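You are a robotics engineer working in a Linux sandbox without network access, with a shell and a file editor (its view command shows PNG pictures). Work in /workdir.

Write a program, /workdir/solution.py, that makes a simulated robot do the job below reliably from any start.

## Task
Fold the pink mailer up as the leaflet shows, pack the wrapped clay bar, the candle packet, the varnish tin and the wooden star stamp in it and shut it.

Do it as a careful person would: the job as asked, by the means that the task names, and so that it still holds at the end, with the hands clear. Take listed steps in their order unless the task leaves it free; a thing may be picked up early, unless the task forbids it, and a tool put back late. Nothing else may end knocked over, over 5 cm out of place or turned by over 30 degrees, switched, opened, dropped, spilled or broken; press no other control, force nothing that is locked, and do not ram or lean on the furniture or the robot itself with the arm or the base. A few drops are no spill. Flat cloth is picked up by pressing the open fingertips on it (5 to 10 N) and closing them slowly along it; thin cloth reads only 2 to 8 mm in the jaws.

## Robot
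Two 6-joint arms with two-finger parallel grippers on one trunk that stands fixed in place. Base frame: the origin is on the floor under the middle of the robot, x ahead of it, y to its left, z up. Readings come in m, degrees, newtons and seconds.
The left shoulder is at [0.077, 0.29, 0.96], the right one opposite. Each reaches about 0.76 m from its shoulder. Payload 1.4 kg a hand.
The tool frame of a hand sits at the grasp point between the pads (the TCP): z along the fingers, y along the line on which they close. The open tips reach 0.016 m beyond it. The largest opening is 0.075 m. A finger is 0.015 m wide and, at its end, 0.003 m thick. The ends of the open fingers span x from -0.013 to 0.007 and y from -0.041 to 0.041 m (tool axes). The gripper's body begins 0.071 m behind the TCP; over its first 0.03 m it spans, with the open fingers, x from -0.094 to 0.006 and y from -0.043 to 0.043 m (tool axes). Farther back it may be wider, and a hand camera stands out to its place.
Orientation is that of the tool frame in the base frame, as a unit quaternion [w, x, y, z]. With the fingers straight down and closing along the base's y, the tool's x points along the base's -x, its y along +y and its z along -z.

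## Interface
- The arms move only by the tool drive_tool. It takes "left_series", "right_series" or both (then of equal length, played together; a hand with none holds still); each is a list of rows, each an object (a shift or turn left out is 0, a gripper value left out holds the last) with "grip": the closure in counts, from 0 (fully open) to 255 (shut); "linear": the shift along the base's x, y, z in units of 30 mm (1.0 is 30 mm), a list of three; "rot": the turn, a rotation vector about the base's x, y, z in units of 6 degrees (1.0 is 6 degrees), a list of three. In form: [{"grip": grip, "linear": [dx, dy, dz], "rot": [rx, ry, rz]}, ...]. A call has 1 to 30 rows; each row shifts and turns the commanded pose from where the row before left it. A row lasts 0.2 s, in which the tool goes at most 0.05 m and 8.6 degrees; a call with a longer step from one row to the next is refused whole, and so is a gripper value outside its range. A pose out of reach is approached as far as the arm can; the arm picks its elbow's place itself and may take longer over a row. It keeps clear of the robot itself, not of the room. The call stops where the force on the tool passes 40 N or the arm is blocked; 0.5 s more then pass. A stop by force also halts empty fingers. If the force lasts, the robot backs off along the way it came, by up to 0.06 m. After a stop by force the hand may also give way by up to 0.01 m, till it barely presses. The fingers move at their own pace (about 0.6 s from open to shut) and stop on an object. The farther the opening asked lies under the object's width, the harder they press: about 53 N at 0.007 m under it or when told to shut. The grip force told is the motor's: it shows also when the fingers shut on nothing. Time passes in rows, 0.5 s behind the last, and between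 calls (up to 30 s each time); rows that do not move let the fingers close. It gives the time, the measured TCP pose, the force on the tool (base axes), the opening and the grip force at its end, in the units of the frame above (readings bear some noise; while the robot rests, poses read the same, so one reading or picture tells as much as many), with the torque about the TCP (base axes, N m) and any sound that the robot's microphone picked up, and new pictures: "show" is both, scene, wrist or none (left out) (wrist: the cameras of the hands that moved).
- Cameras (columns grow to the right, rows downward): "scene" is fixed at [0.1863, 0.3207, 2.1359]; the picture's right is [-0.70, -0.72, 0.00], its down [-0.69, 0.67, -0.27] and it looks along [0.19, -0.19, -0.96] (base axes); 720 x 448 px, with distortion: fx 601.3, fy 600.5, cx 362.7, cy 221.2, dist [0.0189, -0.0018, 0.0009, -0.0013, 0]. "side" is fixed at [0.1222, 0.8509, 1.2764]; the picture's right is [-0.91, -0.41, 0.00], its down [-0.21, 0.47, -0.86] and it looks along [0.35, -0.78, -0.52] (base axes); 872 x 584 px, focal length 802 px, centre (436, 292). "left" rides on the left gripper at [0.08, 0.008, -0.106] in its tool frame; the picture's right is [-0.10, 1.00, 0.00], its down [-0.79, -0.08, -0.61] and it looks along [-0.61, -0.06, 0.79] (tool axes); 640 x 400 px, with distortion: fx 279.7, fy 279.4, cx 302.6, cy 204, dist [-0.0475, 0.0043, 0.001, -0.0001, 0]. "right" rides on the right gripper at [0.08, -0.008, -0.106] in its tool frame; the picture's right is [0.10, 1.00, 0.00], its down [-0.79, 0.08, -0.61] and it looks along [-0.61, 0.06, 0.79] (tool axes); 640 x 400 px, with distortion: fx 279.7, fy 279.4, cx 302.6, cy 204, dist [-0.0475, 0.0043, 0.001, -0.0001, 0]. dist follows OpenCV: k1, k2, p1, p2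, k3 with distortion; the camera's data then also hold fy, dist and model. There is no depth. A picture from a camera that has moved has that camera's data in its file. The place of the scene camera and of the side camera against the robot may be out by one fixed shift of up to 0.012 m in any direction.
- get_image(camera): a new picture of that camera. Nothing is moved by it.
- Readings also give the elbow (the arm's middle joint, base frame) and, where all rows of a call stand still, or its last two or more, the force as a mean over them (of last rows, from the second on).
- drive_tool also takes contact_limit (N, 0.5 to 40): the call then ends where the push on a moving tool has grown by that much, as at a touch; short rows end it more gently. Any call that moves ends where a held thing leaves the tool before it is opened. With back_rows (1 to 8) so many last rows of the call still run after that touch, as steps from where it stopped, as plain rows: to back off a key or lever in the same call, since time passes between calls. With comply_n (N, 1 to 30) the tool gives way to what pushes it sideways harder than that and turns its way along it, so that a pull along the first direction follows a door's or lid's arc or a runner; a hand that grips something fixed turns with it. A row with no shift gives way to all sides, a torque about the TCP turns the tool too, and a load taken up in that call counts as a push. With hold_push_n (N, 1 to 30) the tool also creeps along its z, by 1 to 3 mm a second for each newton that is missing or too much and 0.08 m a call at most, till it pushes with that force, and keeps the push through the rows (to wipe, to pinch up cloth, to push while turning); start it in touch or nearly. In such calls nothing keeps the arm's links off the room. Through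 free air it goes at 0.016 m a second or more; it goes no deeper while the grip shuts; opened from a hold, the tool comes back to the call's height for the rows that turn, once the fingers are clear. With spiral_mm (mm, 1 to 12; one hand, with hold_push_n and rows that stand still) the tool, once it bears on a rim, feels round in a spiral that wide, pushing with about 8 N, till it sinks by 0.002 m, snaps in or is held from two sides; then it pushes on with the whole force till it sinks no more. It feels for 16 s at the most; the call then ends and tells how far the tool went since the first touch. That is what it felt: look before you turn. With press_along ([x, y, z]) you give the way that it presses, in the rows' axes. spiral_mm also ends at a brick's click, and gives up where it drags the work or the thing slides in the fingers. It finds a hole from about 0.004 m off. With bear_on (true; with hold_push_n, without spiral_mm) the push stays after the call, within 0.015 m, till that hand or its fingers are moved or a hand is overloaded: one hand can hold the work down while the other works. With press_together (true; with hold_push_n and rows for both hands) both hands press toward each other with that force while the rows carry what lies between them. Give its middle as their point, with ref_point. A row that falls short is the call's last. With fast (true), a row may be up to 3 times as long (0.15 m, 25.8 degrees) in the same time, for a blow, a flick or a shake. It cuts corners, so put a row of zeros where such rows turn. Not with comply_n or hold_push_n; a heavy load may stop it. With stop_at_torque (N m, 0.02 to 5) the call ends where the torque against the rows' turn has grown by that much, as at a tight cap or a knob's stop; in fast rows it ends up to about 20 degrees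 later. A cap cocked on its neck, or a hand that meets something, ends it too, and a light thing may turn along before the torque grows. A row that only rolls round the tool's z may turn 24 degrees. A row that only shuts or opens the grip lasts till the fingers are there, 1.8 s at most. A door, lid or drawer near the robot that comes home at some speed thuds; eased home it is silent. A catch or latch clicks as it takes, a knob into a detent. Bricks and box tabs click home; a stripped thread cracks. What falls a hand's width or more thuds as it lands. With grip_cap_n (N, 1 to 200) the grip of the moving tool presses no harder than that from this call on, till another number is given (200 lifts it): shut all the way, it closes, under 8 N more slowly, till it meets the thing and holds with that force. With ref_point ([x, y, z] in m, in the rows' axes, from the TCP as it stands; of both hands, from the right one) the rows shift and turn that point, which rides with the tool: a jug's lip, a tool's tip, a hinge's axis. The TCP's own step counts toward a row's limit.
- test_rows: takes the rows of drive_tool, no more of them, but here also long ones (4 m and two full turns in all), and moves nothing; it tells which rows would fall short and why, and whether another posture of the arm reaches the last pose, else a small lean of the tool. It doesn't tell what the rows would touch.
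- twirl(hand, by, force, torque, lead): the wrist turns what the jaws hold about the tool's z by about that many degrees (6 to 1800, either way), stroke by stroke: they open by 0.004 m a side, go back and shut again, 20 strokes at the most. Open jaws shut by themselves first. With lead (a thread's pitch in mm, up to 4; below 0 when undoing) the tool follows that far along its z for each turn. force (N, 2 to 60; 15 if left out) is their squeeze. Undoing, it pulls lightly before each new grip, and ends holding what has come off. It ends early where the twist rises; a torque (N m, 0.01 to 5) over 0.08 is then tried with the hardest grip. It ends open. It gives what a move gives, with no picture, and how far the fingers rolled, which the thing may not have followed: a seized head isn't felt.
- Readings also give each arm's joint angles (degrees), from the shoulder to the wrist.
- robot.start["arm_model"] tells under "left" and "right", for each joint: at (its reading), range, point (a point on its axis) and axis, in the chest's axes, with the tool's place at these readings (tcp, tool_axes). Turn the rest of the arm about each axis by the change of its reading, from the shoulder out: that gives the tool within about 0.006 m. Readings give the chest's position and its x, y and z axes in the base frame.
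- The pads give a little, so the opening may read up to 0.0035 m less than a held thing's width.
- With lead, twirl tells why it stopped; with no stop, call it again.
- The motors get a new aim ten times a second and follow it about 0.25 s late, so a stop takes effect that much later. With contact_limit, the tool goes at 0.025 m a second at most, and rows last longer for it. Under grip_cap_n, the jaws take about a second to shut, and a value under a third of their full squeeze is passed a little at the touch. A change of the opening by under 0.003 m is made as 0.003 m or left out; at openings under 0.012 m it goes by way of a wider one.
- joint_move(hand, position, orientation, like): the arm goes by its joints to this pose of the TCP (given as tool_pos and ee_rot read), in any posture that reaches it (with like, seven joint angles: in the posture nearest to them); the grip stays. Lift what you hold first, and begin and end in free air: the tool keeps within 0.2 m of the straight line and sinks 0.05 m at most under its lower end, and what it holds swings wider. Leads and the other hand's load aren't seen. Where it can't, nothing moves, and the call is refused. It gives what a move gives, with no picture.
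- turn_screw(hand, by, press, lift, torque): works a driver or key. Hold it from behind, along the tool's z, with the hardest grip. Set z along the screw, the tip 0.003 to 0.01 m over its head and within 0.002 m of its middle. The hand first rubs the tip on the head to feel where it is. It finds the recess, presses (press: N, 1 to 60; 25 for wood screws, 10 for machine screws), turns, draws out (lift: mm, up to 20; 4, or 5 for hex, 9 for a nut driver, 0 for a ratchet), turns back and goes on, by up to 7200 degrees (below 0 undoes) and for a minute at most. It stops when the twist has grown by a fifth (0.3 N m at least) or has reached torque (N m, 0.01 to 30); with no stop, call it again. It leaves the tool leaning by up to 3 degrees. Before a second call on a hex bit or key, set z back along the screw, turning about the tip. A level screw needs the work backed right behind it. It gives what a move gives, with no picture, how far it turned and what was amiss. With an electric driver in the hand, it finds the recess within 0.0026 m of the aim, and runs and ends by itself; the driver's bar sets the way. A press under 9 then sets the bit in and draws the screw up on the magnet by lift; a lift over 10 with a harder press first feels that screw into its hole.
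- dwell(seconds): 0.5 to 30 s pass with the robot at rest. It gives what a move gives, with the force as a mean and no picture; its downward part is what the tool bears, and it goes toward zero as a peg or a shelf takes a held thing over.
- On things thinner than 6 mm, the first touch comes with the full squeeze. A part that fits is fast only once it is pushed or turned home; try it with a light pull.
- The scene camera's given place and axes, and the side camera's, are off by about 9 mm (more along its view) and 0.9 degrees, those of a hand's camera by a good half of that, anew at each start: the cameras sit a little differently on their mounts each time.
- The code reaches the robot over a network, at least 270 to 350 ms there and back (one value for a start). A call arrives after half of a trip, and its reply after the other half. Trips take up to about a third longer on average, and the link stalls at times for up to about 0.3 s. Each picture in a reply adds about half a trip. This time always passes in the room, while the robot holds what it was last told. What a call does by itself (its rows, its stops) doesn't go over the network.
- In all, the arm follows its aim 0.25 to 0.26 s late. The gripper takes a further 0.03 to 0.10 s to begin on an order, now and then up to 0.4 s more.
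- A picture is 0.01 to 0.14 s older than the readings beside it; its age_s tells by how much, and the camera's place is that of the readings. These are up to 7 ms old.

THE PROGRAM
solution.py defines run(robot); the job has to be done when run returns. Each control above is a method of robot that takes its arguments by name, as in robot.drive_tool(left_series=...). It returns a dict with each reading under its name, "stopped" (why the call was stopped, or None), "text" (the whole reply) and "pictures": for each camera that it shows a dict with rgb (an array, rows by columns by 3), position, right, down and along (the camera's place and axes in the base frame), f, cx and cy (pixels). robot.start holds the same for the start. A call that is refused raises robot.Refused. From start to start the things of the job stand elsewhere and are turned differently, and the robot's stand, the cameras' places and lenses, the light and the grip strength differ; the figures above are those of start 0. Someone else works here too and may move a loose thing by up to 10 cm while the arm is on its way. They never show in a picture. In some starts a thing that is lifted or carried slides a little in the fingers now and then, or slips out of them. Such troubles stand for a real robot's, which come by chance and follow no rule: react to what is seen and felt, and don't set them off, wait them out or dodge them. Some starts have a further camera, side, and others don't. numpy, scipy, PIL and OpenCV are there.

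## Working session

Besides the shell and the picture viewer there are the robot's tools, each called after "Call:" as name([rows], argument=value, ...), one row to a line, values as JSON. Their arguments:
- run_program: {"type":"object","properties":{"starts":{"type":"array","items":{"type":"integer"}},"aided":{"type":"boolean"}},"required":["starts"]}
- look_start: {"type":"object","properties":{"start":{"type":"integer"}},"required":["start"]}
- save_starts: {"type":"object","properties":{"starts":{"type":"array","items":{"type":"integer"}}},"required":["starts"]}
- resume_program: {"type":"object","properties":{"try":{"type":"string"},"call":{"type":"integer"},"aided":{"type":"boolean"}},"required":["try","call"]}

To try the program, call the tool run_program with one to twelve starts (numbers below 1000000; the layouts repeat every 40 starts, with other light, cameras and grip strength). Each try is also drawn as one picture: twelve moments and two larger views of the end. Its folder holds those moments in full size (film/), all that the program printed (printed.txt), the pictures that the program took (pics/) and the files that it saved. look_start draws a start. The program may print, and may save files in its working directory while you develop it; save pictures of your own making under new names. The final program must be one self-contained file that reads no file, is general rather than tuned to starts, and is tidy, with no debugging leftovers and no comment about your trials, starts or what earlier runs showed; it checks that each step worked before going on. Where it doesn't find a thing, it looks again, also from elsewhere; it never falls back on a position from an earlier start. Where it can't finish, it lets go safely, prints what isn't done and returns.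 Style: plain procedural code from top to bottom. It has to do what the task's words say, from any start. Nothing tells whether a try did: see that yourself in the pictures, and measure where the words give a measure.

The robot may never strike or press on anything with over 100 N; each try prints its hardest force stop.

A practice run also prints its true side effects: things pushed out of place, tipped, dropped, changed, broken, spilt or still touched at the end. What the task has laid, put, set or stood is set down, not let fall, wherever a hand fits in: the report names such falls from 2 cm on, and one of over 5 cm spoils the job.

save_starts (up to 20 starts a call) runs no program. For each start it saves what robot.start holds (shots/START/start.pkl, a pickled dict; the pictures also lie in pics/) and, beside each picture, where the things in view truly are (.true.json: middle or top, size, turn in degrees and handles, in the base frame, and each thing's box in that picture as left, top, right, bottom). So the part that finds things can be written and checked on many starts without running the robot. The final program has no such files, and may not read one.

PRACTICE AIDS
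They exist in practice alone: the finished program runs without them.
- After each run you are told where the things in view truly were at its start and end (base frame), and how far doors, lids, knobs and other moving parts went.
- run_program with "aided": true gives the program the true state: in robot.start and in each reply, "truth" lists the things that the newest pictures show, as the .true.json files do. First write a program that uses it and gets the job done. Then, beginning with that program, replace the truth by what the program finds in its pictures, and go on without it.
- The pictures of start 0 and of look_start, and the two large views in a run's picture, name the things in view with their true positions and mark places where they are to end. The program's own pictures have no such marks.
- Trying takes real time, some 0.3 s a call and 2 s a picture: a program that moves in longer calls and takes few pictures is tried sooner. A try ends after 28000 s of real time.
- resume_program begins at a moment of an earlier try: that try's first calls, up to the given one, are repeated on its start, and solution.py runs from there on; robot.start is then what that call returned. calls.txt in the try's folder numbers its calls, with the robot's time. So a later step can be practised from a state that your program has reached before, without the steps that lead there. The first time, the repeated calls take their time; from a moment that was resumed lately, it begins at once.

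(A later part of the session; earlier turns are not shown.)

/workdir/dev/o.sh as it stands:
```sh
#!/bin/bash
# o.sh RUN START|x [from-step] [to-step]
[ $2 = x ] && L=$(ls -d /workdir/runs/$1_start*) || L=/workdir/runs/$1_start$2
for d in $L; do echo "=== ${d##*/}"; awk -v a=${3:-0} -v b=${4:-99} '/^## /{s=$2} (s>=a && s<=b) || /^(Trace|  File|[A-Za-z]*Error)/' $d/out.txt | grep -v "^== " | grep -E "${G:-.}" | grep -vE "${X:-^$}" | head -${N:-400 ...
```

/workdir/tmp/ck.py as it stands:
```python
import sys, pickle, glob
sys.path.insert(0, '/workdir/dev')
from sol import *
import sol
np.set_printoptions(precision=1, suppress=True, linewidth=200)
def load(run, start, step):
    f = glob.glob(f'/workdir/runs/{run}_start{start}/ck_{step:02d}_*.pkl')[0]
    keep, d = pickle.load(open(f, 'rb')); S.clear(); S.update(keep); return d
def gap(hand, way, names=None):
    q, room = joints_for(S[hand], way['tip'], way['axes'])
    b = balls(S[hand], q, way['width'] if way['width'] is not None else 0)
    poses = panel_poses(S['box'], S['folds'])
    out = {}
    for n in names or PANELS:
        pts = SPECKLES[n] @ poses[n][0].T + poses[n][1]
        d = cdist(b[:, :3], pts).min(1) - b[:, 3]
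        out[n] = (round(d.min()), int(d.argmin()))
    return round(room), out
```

```bash
cd /workdir; cat tmp/v4.py tmp/v1.py; G="inspect|firm|light" dev/o.sh 089 x 9 9 | cut -c1-170 | head -90
```

```text
from v1 import *
for d in dumps('08[389]_*', [9]):
    t = d['truth'][1]
    if 'back' not in t or d['folds'].get('left inner',0) > 50 or d['folds'].get('right inner',0) > 50 or d['doubtful']: continue
    views = [unpack(v) for v in d['views']]
    out = []
    for vs, dbt in ((views, ('back','lid')), (views, ()), (views[:1], ('back','lid')), (views[1:], ('back','lid'))):
        s = fit_mailer(vs, d['box'], d['folds'], doubtful=dbt)
        out.append('None' if not s else f"{s[1]['back']-t['back']:+.1f}/{s[1]['lid']:.0f}")
    print(d['name'], f"prior {d['folds']['back']:.0f} true {t['back']:.1f} lid {t.get('lid', np.nan):.0f}", out)
import sys, os; sys.path.insert(0,'/workdir/tmp')
from ck import *
import time
AB={'front':'F','back':'B','lid':'LID','tuck':'TK'}
for s_ in HANDS: AB.update({f'{s_} front ear':s_[0].upper()+'FE',f'{s_} back ear':s_[0].upper()+'BE',f'{s_} wall':s_[0].upper()+'O',f'{s_} top':s_[0].upper()+'T',f'{s_} inner':s_[0].upper()+'I',f'{s_} wing':s_[0].upper()+'W'})
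def unpack(v):
    v = dict(v, rgb=cv2.imdecode(v['png'], 1)[:, :, ::-1].copy(), hidden=cv2.imdecode(v['hid'], 0))
    return with_colours(v)
def dumps(pattern, steps):
    for f in sorted(glob.glob(f'/workdir/runs/{pattern}/v_*_inspect.pkl')):
        d = pickle.load(open(f, 'rb'))
        if d['step'] in steps: d['run'] = f.split('/')[-2]; d['name'] = f.split('/')[-2][4:] + ' ' + f.split('_')[-2]; yield d
def show(d, seen, names=None):
    if not seen: print(d['name'], d['step'], 'NONE'); return
    e = change_to(seen[0], d['truth'][0]); e[:2] = e[:2] @ about_z(seen[0][2])[:2, :2]
    print(d['name'], d['step'], e, ' '.join(f"{AB[n]}={seen[1][n]:.0f}/{d['truth'][1].get(n, np.nan):.0f}" for n in names or d['doubtful'] if n in seen[1]))
if __name__ == '__main__':
    for d in dumps('083_*', [6]):
        if set(d['doubtful']) != {'back', 'lid', 'front'}: continue
        S.update(box=d['box'], folds=dict(front=78.0, back=70.0, lid=-26.0, tuck=0.0))
        show(d, recognise([unpack(v) for v in d['views']], d['doubtful'], range(-30, 35, 5)))
    for d in dumps('083_*', [16, 17]):
        f = dict(d['folds']); f.update({n: 90.0 for n in f if n not in ('lid', 'tuck', 'left wing', 'right wing')})
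        S.update(box=d['box'], folds=f)
        show(d, recognise([unpack(v) for v in d['views']], d['doubtful'], range(-30, 35, 5)), ['lid', 'tuck', 'left wing', 'right wing'])
=== 089_start42
[325] inspect v15 err[-1.8 -0.2 -0 ] RBE+9 || [424.6 0.3 -89.4] F=87 B=69 LFE=93 RFE=91 RBE=80 RO=40
[330] light g12.7 |l [-91 14 25] e[-1 -2 -3] F[0 1 -1] w2.6 | 
[337] firm 16 g58.8 |l [-92 6 7] e[-1 -1 3] F[0 1 -17] w2.3 | dM[-1 -2 0] F=88 LFE=91 LBE=91 LO=42 RFE=91 RBE=80 RO=40
[345] inspect v16 err[-1.8 -1.1 0.5] || [425.6 -0.7 -90.4] F=88 B=85 LFE=91 LBE=91 LO=42
[359] light g9.5 |r [89 4 23] e[-2 4 5] F[0 0 -2] w9.2 | 
[379] inspect v17 err[-1.6 -2.1 0.7] || [426.7 9.3 -89.4] F=88 B=87 LID=-29 RFE=90 RBE=90 RO=90 RT=88 RI=91
=== 089_start43
[311] inspect v14 err[-0.1 1.5 0.5] || [429.9 4.7 -90.1] F=88 B=68 LFE=93 LBE=79 LO=40 RFE=93
[316] light g13.3 |r [90 15 25] e[0 -1 -1] F[0 2 -3] w2.6 | 
[320] firm 5 g53.3 |r [92 5 6] e[1 -2 2] F[0 2 -15] w2.2 | dM[-1 0 0] F=88 LFE=93 LBE=80 LO=38 RFE=91 RBE=91 RO=40
[327] inspect v15 err[-0.6 2.7 0.8] || [429.9 5.7 -90.1] F=88 B=86 RFE=91 RBE=91 RO=40
[341] light g11.8 |l [-88 3 27] e[2 4 9] F[0 1 -3] w9.0 | 
[360] inspect v16 err[-0.1 2.3 0.8] || [429 -2.3 -89.1] F=88 B=87 LID=-29 LFE=90 LBE=90 LO=90 LT=89 LI=91
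=== 089_start49
[351] inspect v18 err[0.1 -0.3 0.2] || [432.2 6.4 -89.5] F=88 B=68 LFE=92 RFE=88 RBE=81 RO=39
[356] light g12.6 |l [-90 17 24] e[1 2 -1] F[0 0 0] w2.6 | 
[361] firm 8 g58.8 |l [-90 7 6] e[1 0 2] F[0 2 -17] w2.1 | dM[0 -1 0] F=88 LFE=92 LBE=92 LO=43 RFE=88 RBE=81 RO=39
[369] inspect v19 err[0.8 -1.6 -0.2] || [433.2 6.4 -89.5] F=88 B=84 LFE=92 LBE=91 LO=43
[383] light g9.9 |r [89 4 22] e[-1 4 4] F[0 0 -1] w9.2 | 
[402] inspect v20 err[0.3 -1.6 -0.2] || [432 15.4 -90.5] F=88 B=87 LID=-28 RFE=90 RBE=90 RO=90 RT=87 RI=92
=== 089_start52
[333] inspect v16 err[-0.7 1.6 -0.3] LBE+13 || [427 4.1 -88.6] F=87 B=67 LFE=92 LBE=77 LO=38 RFE=93
[338] light g13.2 |r [91 16 24] e[0 0 -1] F[-1 3 -4] w2.5 | 
[342] firm 5 g53.1 |r [91 5 4] e[1 -1 0] F[0 1 -14] w2.3 | dM[-1 -1 0] F=88 LFE=92 LBE=79 LO=36 RFE=91 RBE=91 RO=41
[349] inspect v17 err[-1 2.5 -0.3] RBE-7 || [427 5.1 -88.6] F=88 B=86 RFE=91 RBE=91 RO=41
[376] inspect v18 err[-1 2.9 0.2] LT+12 LI-11 || [422.1 -8.9 -88.6] F=87 B=83 LID=-28 LFE=90 LBE=90 LO=90 LT=78 LI=101
=== 089_start57
[334] inspect v16 err[-0.6 2 0.6] RBE+9 || [423.7 -3.3 -90.5] F=88 B=68 LFE=92 RFE=90 RBE=81 RO=39
[339] light g13.2 |l [-89 16 24] e[2 1 -3] F[0 1 -2] w2.5 | 
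[343] firm 5 g53.9 |l [-87 5 3] e[3 -2 -1] F[-1 0 -13] w2.2 | dM[-2 -1 1] F=89 LFE=90 LBE=90 LO=41 RFE=90 RBE=81 RO=39
[350] inspect v17 err[-0.3 -0.7 0.2] F-6 || [423.7 -3.3 -90.5] F=89 B=86 LFE=90 LBE=90 LO=40
[364] light g8.9 |r [89 3 22] e[-1 3 4] F[0 0 0] w9.2 | 
[383] inspect v18 err[-0.4 -1.3 1.1] || [423.6 6.7 -91.5] F=89 B=87 LID=-29 RFE=90 RBE=90 RO=90 RT=90 RI=90
=== 089_start58
[311] inspect v15 err[0.1 2.1 -0.2] LBE+6 || [430.9 -1.3 -89.5] F=88 B=68 LFE=93 LBE=77 LO=38 RFE=93
[316] light g12.5 |r [91 17 25] e[0 1 0] F[-1 3 -3] w2.6 | 
[320] firm 5 g60.5 |r [91 5 4] e[1 -1 0] F[0 0 -13] w2.2 | dM[-1 0 -1] F=88 LFE=93 LBE=81 LO=36 RFE=91 RBE=91 RO=43
[327] inspect v16 err[-0.2 0.8 -0.5] || [430.9 -0.3 -88.5] F=88 B=87 RFE=91 RBE=91 RO=43
[341] light g42.6 |l [-88 1 23] e[2 2 5] F[0 1 -1] w8.6 | 
[342] light g42.6 |l [-88 2 23] e[2 2 5] F[0 0 -1] w8.6 | 
[343] light g43.3 |l [-88 1 23] e[3 2 5] F[0 0 -1] w8.6 | 
 at lock_side:1962>squeeze_home:1912>grip_lightly:1858
[358] inspect v17 err[0.2 1.6 -0.1] LT+21 LI-19 LFE+6 LBE-7 || [425 -13.3 -88.5] F=88 B=82 LID=-29 LFE=90 LBE=90 LO=90 LT=70 LI=109
=== 089_start64
[307] inspect v14 err[-0.7 -0.2 1.1] RBE+7 || [405.6 2.8 -90.4] F=88 B=70 LFE=93 RFE=92 RBE=83 RO=42
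[312] light g12.1 |l [-90 16 26] e[0 0 -1] F[0 0 0] w2.5 | 
[316] firm 5 g54.7 |l [-90 7 6] e[0 0 2] F[0 1 -15] w2.3 | dM[0 -1 0] F=88 LFE=91 LBE=91 LO=43 RFE=92 RBE=83 RO=41
[323] inspect v15 err[-1.2 -1.9 0.9] || [406.6 2.8 -90.4] F=89 B=88 LFE=91 LBE=91 LO=43
[337] light g9.2 |r [88 3 23] e[-3 4 6] F[0 1 -2] w9.2 | 
[356] inspect v16 err[7.4 -2.4 2.5] RO+6 || [407.6 12.8 -89.4] F=88 B=88 LID=-29 RFE=90 RBE=90 RO=90 RT=89 RI=90
=== 089_start67
[301] inspect v13 err[-1.3 -0.6 0.3] RBE+9 || [423.1 0.5 -88.7] F=87 B=68 LFE=93 RFE=90 RBE=81 RO=40
[306] light g26.3 |l [-90 14 24] e[1 -3 -3] F[0 3 -4] w2.2 | 
[307] light g26.7 |l [-90 14 24] e[0 -2 -3] F[0 3 -4] w2.2 | 
[308] light g26.3 |l [-90 14 24] e[1 -2 -3] F[0 3 -4] w2.2 | 
 at lock_side:1955>clamp_ears:1869>grip_lightly:1858
[323] inspect v14 err[-1 1.6 0.3] LBE+11 || [423.1 -0.5 -88.7] F=78 B=68 LID=-29 LFE=90 LBE=78 LO=40 RFE=90
[333] inspect v15 err[-1 1 -0.1] RBE+9 || [422.1 0.5 -87.7] F=89 B=66 LFE=90 RFE=90 RBE=81 RO=40
[338] light g25.9 |l [-89 17 27] e[1 1 -1] F[0 1 -2] w2.2 | 
[339] light g26.5 |l [-90 16 26] e[1 0 -1] F[0 1 -1] w2.2 | 
[340] light g26.3 |l [-89 16 27] e[2 0 -1] F[0 1 -2] w2.2 | 
 at lock_side:1955>clamp_ears:1869>grip_lightly:1858
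[355] inspect v16 err[-1 1.1 0 ] LBE+11 || [422.1 0.5 -87.7] F=78 B=66 LID=-29 LFE=90 LBE=78 LO=40 RFE=90
[365] inspect v17 err[-0.1 0.6 0.5] RBE+9 || [420.1 0.5 -87.7] F=89 B=65 LFE=90 RFE=90 RBE=81 RO=40
[370] light g26.3 |l [-90 14 23] e[0 -3 -4] F[0 3 -3] w1.1 | 
[371] light g26.5 |l [-90 15 23] e[0 -3 -4] F[0 2 -3] w1.1 | 
[372] light g26.7 |l [-90 15 22] e[0 -3 -4] F[0 2 -3] w1.1 | 
 at lock_side:1955>clamp_ears:1869>grip_lightly:1858
[389] inspect v18 err[-0.5 1.1 0.6] LBE+22 || [420.1 -0.5 -87.7] F=78 B=62 LID=-30 LFE=89 LBE=67 LO=37 RFE=90
[402] inspect v19 err[-0.7 0.5 -0.1] RBE+10 || [429.1 -1.6 -89.7] F=88 B=62 LFE=89 RFE=90 RBE=81 RO=40
[407] light g25.6 |l [-90 15 24] e[1 -2 -3] F[0 2 -3] w1.1 | 
[408] light g26.2 |l [-90 15 24] e[1 -2 -3] F[0 2 -3] w1.1 | 
[409] light g26.5 |l [-90 15 24] e[1 -1 -3] F[0 2 -3] w1.1 | 
 at lock_side:1955>clamp_ears:1869>grip_lightly:1858
=== 089_start69
[332] inspect v17 err[-0.6 2.1 -0.8] || [426.3 3.1 -90.1] F=88 B=67 LFE=92 LBE=79 LO=40 RFE=92
[337] light g12.2 |r [92 17 26] e[1 2 2] F[-1 2 -3] w2.7 | 
[343] firm 12 g50.3 |r [93 5 4] e[3 -2 0] F[0 1 -15] w2.2 | dM[-2 -1 -1] F=89 LFE=92 LBE=82 LO=39 RFE=92 RBE=92 RO=42
[350] inspect v18 err[-0.6 1.7 0 ] || [426.3 3.1 -90.1] F=89 B=87 RFE=92 RBE=92 RO=42
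[366] light g10.5 |l [-88 3 17] e[2 3 -1] F[0 -1 2] w9.2 | 
[387] inspect v19 err[-1 0.8 -0.1] || [424.4 -4.9 -89.1] F=89 B=88 LID=-28 LFE=90 LBE=90 LO=90 LT=89 LI=90
=== 089_start72
=== 089_start74
[315] inspect v15 err[-0.4 0.1 -0.1] || [390.9 -1.6 -90.8] F=88 B=70 LFE=93 LBE=83 LO=41 RFE=93
[320] light g14.4 |r [90 15 26] e[-1 0 -1] F[0 0 0] w2.5 | 
[324] firm 5 g55.5 |r [89 4 5] e[-1 -2 1] F[0 2 -15] w2.2 | dM[0 0 0] F=88 LFE=93 LBE=84 LO=41 RFE=91 RBE=91 RO=42
[346] inspect v16 err[-2.5 1.9 -0.3] || [356.1 -39.8 -92.8] F=77 B=65 LID=-30 LFE=92 LBE=83 LO=39
[359] inspect v17 err[1 -0.9 -0.1] || [382.9 -4.7 -90.8] F=88 B=65 LFE=92 LBE=83 LO=39 RFE=91
[364] light g29.8 |r [90 16 25] e[-1 0 -1] F[0 2 -3] w2.2 | 
```

```bash
cd /workdir; sed -n '/^def rims/,$p' src/b_see.py; cat src/b_things.py
```

```text
def rims(poses, eye):
    """Points along the edges of all panels, on the faces that are turned to the eye, and the edges' directions."""
    points, ways = [], []
    for name, (rim, way) in RIMS.items():
        axes, shift = poses[name]
        face = np.clip(8 * axes[:, 2] @ unit(eye - shift - axes @ rim[0]), -1, 1) * CARD / 2
        points.append((rim + face * UP) @ axes.T + shift)
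        ways.append(way @ axes.T)
    return np.vstack(points), np.vstack(ways)


def draw(poses, shape, to_pixels):
    """The mailer's silhouette."""
    mask = np.zeros(shape, np.uint8)
    for name, panel in PANELS.items():
        corners = to_pixels(flat(panel[3]) @ poses[name][0].T + poses[name][1]).clip(-4000, 4000)
        cv2.fillPoly(mask, [np.round(corners * 8).astype(np.int32)], 1, shift=3)
    return mask


def silhouette(view, poses, pose=None):
    return draw(poses, view["grey"].shape, lambda points: project(view, points, pose))


def meet_edges(view, poses, pose, reach):
    """For the points of the rims that lie on the silhouette: the nearest step from pink to not pink across it."""
    points, ways = rims(poses, pose[0])
    pixels = project(view, points, pose)
    way = project(view, points + ways, pose) - pixels
    across = np.c_[way[:, 1], -way[:, 0]] / (np.linalg.norm(way, axis=1)[:, None] + 1e-9)
    ahead = (points - pose[0]) @ pose[1]
    slack = 1.5 + 1.5 * view["focus"][0] / np.maximum(ahead[:, 2], 50)
    cover = sample(silhouette(view, poses, pose), pixels + np.array([-1, 1])[:, None, None] * slack[:, None] * across).astype(int)
    index = np.nonzero((cover[0] != cover[1]) & (np.hypot(ahead[:, 0], ahead[:, 1]) < 1.6 * ahead[:, 2]))[0]
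    if len(index) == 0:
        return index, pixels[index], across[index]
    pixels, across = pixels[index], (across * (cover[0] - cover[1])[:, None])[index]
    offsets = np.arange(-reach - 4, reach + 4.01, 0.5)
    line = pixels[:, None] + offsets[None, :, None] * across[:, None]
    pink, grey = sample(view["pink"], line), sample(view["grey"], line)
    drop = pink[:, 6:-10] - pink[:, 10:-6]
    clean = (pink[:, 2:-14] > 18) & (pink[:, 14:-2] < 0.45 * pink[:, 2:-14]) & (grey[:, 16:] > 0.42 * grey[:, :-16])
    offsets = offsets[8:-8]
    score = np.where(clean, drop, 0) * (1 - 0.3 * np.abs(offsets) / reach)
    best, rows = np.clip(score.argmax(1), 1, len(offsets) - 2), np.arange(len(index))
    a, b, c = drop[rows, best - 1], drop[rows, best], drop[rows, best + 1]
    found = pixels + (offsets[best] + 0.5 * np.clip(0.5 * (a - c) / np.minimum(a - 2 * b + c, -1e-3), -1, 1))[:, None] * across
    good = (score[rows, best] > 7) & ((found > 4) & (found < np.array(view["pink"].shape[::-1]) - 5)).all(1)
    good &= sample(view["hidden"], found[None])[0] == 0
    return index[good], found[good], across[good]


def misses(view, points, met, pose=None):
    index, found, across = met
    return ((project(view, points[index], pose) - found) * across).sum(1)


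def fit_camera(view, box, reaches, spread):
    """Turn and shift a camera till the flat blank fits its picture; gives the pose and the edges met, or None."""
    poses, (place, axes), x = panel_poses(box, {}), view["pose"], np.zeros(6)
    points = rims(poses, place)[0]
    for reach in reaches:
        met = meet_edges(view, poses, (place + x[3:], turn(x[:3]) @ axes), reach)
        if len(met[0]) < 30:
            return None

        def errors(x):
            return np.r_[misses(view, points, met, (place + x[3:], turn(x[:3]) @ axes)), x / spread * reach / 2]
        x = fit(errors, x, 1, max(0.4, reach / 6), 6)[0]
    close = np.abs(errors(x)[:-6]) < 1
    if close.sum() < max(60, 0.7 * len(close)):
        return None
    return (place + x[3:], turn(x[:3]) @ axes), tuple(part[close] for part in met)


SLACK = {"lid": 4.0, "tuck": 5.0, "left wall": 4.0, "right wall": 4.0}      # how far a crease may be from where it is thought to be


def pixel_size(view, box):
    return np.linalg.norm(placed(box, [0, 0, 30]) - view["pose"][0]) / view["focus"][0]


def fit_mailer(views, box, folds, reaches=(20, 13, 8, 5, 3.5), doubtful=()):
    """Move the mailer and its bent creases till its outline fits the pictures; gives both, or None."""
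    guess = np.r_[box, list(folds.values())]
    x, spread = guess, np.r_[40, 40, 20, [SLACK.get(name, 3.0) * (2 if name in doubtful else 1) for name in folds]]
    sizes = [pixel_size(view, box) for view in views]
    for reach in reaches:
        poses = panel_poses(x[:3], dict(zip(folds, x[3:])))
        met = [meet_edges(view, poses, view["pose"], max(2, round(reach / size))) for view, size in zip(views, sizes)]
        if sum(len(edges[0]) for edges in met) < 40:
            return None

        def errors(x):
            poses = panel_poses(x[:3], dict(zip(folds, x[3:])))
            return np.concatenate([misses(view, rims(poses, view["pose"][0])[0], edges) * size / (0.8 + 0.25 * size)
                                   for view, edges, size in zip(views, met, sizes)] + [4 * (x - guess) / spread])
        x = fit(errors, x, 1, max(0.8, reach / 6), len(x))[0]
    return (x[:3], dict(zip(folds, x[3:]))) if (np.abs(errors(x)[:-len(x)]) < 2).mean() > 0.6 else None


def from_above(view, image, gap, height, outside=0.0):
    """The table as a map: rows run along x and columns along y."""
    xs, ys = np.arange(-50, 1000, gap), np.arange(-800, 800, gap)
    grid = np.stack(np.meshgrid(xs, ys, [TABLE + height], indexing="ij"), -1)[:, :, 0]
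    return sample(image.astype(np.float32), project(view, grid), outside), xs, ys


def is_pink(view):
    red, blue = np.moveaxis(view["tint"], 2, 0)
    return (red > 0.17) & (blue > -0.15 - 0.1 * red) & (blue < 0.75 * red) & (view["grey"] > 35)


def is_table(view):
    return (np.abs(view["tint"]).max(2) < 0.085) & (view["grey"] > 70) & (view["grey"] < 175)


def search_mailer(view, folds, near, turns, gap=6.0):
    """The pose in which the mailer best covers what is pink, among those turned so far from a given one."""
    chart, xs, ys = from_above(view, view["pinkness"], gap, 0)
    half, eye, best = int(330 / gap), view["pose"][0], (-np.inf, None)
    chart = cv2.copyMakeBorder(chart, half, half, half, half, cv2.BORDER_CONSTANT)

    def shadow(points):
        cast = eye + (points - eye) * (eye[2] - TABLE) / np.maximum(eye[2] - points[:, 2:], 20)
        return (cast[:, :2] - near[:2])[:, ::-1] / gap + half
    for angle in near[2] + np.array(turns):
        shape = draw(panel_poses([*near[:2], angle], folds), (2 * half + 1,) * 2, shadow).astype(np.float32)
        match = cv2.matchTemplate(chart, shape - 0.3 * cv2.dilate(shape, np.ones((7, 7))), cv2.TM_CCORR)
        i, j = np.unravel_index(match.argmax(), match.shape)
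        best = max(best, (match[i, j], (xs[i], ys[j], wrap(angle))))
    return np.array(best[1], float)


def disagreement(views, box, folds):
    """The area of table that the mailer would cover in this state, less the pink that it would."""
    poses = panel_poses(box, folds)
    return -np.mean([view["pinkness"][silhouette(view, poses) > 0].sum() * pixel_size(view, box) ** 2 for view in views])


def side_parts(side):
    return [side + " wall", side + " top", side + " inner"]


ROLLED = [(90, 90, 90), (50, 45, 65), (48, 40, 20), (44, 0, 0)]       # a side wall that is locked, or has sprung back


def try_creases(views, box, folds, names):
    """Try these creases at all their angles, and keep what fits clearly better than what is expected."""
    sides = [side for side in HANDS if side + " inner" in names]
    trials = [[{name: angle} for angle in range(-66 if name == "lid" else -6, 130, 6)] for name in names if name.split()[0] not in sides]
    folds = {**dict.fromkeys(names, 0.0), **folds}
    for states in trials + [[dict(zip(side_parts(side), angles)) for angles in ROLLED] for side in sides]:
        best = min([{}, *states], key=lambda state: disagreement(views, box, {**folds, **state})
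                   + 3 * max([abs(angle - folds[name]) for name, angle in state.items()], default=0))
        folds = {**folds, **best}
    return folds


# ---------------------------------------------------------------- the table and what is on it

GRID = 5.0


def chart(views, test):
    """The share of the pictures in which each place on the table passes a test."""
    votes = sum(from_above(view, np.dstack([test(view), np.ones_like(view["hidden"])]) * (view["hidden"] == 0)[..., None], GRID, 0)[0]
                for view in views)
    return votes[..., 0] / np.maximum(votes[..., 1], 0.5), votes[..., 1] > 0.5


def cells(points):
    """Column and row in a chart."""
    return np.round((np.asarray(points)[..., 1::-1] + [800, 50]) / GRID).astype(np.int32)


def places(mask):
    return np.argwhere(mask) * GRID - [50, 800]


def footprint(box, margin, folds=None):
    mask = draw(panel_poses(box, folds or {}), (int(1050 / GRID), int(1600 / GRID)), cells)
    return cv2.distanceTransform(1 - mask, cv2.DIST_L2, 5) * GRID <= margin


def find_table(views, box):
    """Note the table's near edge, and how much bare table there is about each place."""
    share, seen = chart(views, is_table)
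    blank = footprint(box, 12)
    middle = slice(*cells([[0, box[1] - 450], [0, box[1] + 450]])[:, 0].clip(0))
    counted = (seen & ~blank)[:, middle]
    rows = (share[:, middle] * counted).sum(1) / np.maximum(counted.sum(1), 20)
    near = max(range(*cells([[130, 0], [placed(box, [0, 55, 0])[0] - 40, 0]])[:, 1]), key=lambda i: rows[i:i + 10].mean() ** 3 - rows[i - 4:i].mean() ** 3)
    S["edge"] = near * GRID - 50
    bare = cv2.medianBlur(((share > 0.45) | blank).astype(np.uint8), 5)
    for item in S["items"].values():
        cv2.circle(bare, cells(item).tolist(), int(60 / GRID), 1, -1)
    bare[:near] = 0
    S["bare"] = cv2.distanceTransform(bare, cv2.DIST_L2, 5) * GRID


def find_leaflet(view, box):
    """Note where the leaflet stands, by the lowest of its pink drawings; False where they are not seen."""
    pink = (chart([view], is_pink)[0] > 0.6) & ~footprint(box, 12)
    points = places(cv2.morphologyEx(pink.astype(np.uint8), cv2.MORPH_OPEN, np.ones((3, 3))))
    points = points[(points[:, 0] > box[0] + 100) & (np.abs(points[:, 1] - box[1]) < 500)]
    if len(points) < 150:
        return False
    cream = np.log(view["grey"]) - 2 * view["tint"][..., 1]
    lines, feet = np.mgrid[-4:5:8, -180:181:10, 0:1].reshape(3, 2, -1).transpose(1, 2, 0), []
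    for angle in range(-20, 21):
        depth, across = (points @ about_z(angle)[:2, :2]).T
        across = across[depth < depth.min() + 70]
        feet += [(*about_z(angle)[:2, :2] @ [depth.min() - gap, (across.min() + across.max()) / 2], angle) for gap in range(6, 36, 4)]
    S["leaflet"] = np.array(max(feet, key=lambda foot: np.diff(sample(cream, project(view, placed(foot, lines))), axis=0).clip(-0.3, 0.3).sum()))
    S["fixtures"] = placed(S["leaflet"], [(0.45 * way, y, 0.89 * way) for way in range(0, 321, 20) for y in range(-220, 221, 20)])
    return True


COMPASS = np.array([about_z(angle)[:2, 0] for angle in range(0, 360, 15)])


def on_level(view, pixel, height):
    """The point at a height over the table that a pixel shows."""
    ideal = cv2.undistortPoints(np.array([[(pixel - view["centre"]) / view["focus"]]], float), np.eye(3), view["lens"])[0, 0]
    place, sight = view["pose"][0], view["pose"][1] @ np.r_[ideal, 1]
    return place + sight * (TABLE + height - place[2]) / min(sight[2], -1e-3)


def hulls_of(mask):
    joined = cv2.morphologyEx(mask.astype(np.uint8), cv2.MORPH_CLOSE, np.ones((5, 5)))
    hulls = [cv2.convexHull(contour)[:, 0] for contour in cv2.findContours(joined, cv2.RETR_EXTERNAL, cv2.CHAIN_APPROX_SIMPLE)[0]]
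    return [hull for hull in hulls if cv2.contourArea(hull) > 50]


def find_item(view, name, near, within, floor=0.0):
    """The pose of a thing that the picture shows whole, no further than that from a place; or None."""
    tint, labelled = np.array(ITEMS[name][4]), ITEMS[name][5]
    strength = view["tint"] @ tint * (view["grey"] > 22)
    strength *= strength > 0.85 * np.linalg.norm(view["tint"], axis=2)
    patches = [(hull, coloured) for coloured in (strength > 0.12, strength > 0.24) for hull in hulls_of(coloured)]
    shape, best = np.vstack([flat(item_outline(name)) + (floor + z) * UP for z in ITEMS[name][2:4]]), (np.inf, None)
    for hull, coloured in patches:
        middle = on_level(view, (hull.min(0) + hull.max(0)) / 2, floor + 12)
        if np.linalg.norm(middle[:2] - near[:2]) > within or middle[0] < 120:
            continue
        expected = cv2.contourArea(cv2.convexHull(project(view, placed([*middle[:2], 0], shape)).astype(np.float32)))
        filled = coloured[cv2.fillConvexPoly(np.zeros_like(view["hidden"]), hull, 1) > 0].mean()
        if not 0.5 < cv2.contourArea(hull) / expected < 1.8 or (filled > 0.9 if labelled else filled < 0.7):
            continue
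        spans = (hull @ COMPASS.T).max(0) + 0.3
        pixel = np.linalg.norm(middle - view["pose"][0]) / view["focus"][0]

        def errors(x):
            return np.r_[(project(view, placed(x, shape)) @ COMPASS.T).max(0) + x[3] - spans, 2 * x[3], 0.003 * x[2]]
        start = min(([*middle[:2], angle, 0] for angle in range(-90, 90, 15)), key=lambda x: np.square(errors(x)).sum())
        x = fit(errors, start, 4, 1.0, 2)[0]
        misfit = np.sqrt(np.mean(errors(x) ** 2)) / (0.7 + 1.0 / pixel)
        if misfit < 1:
            best = min(best, (misfit + np.linalg.norm(x[:2] - near[:2]) / 500, x[:3]), key=lambda found: found[0])
    return best[1]
```

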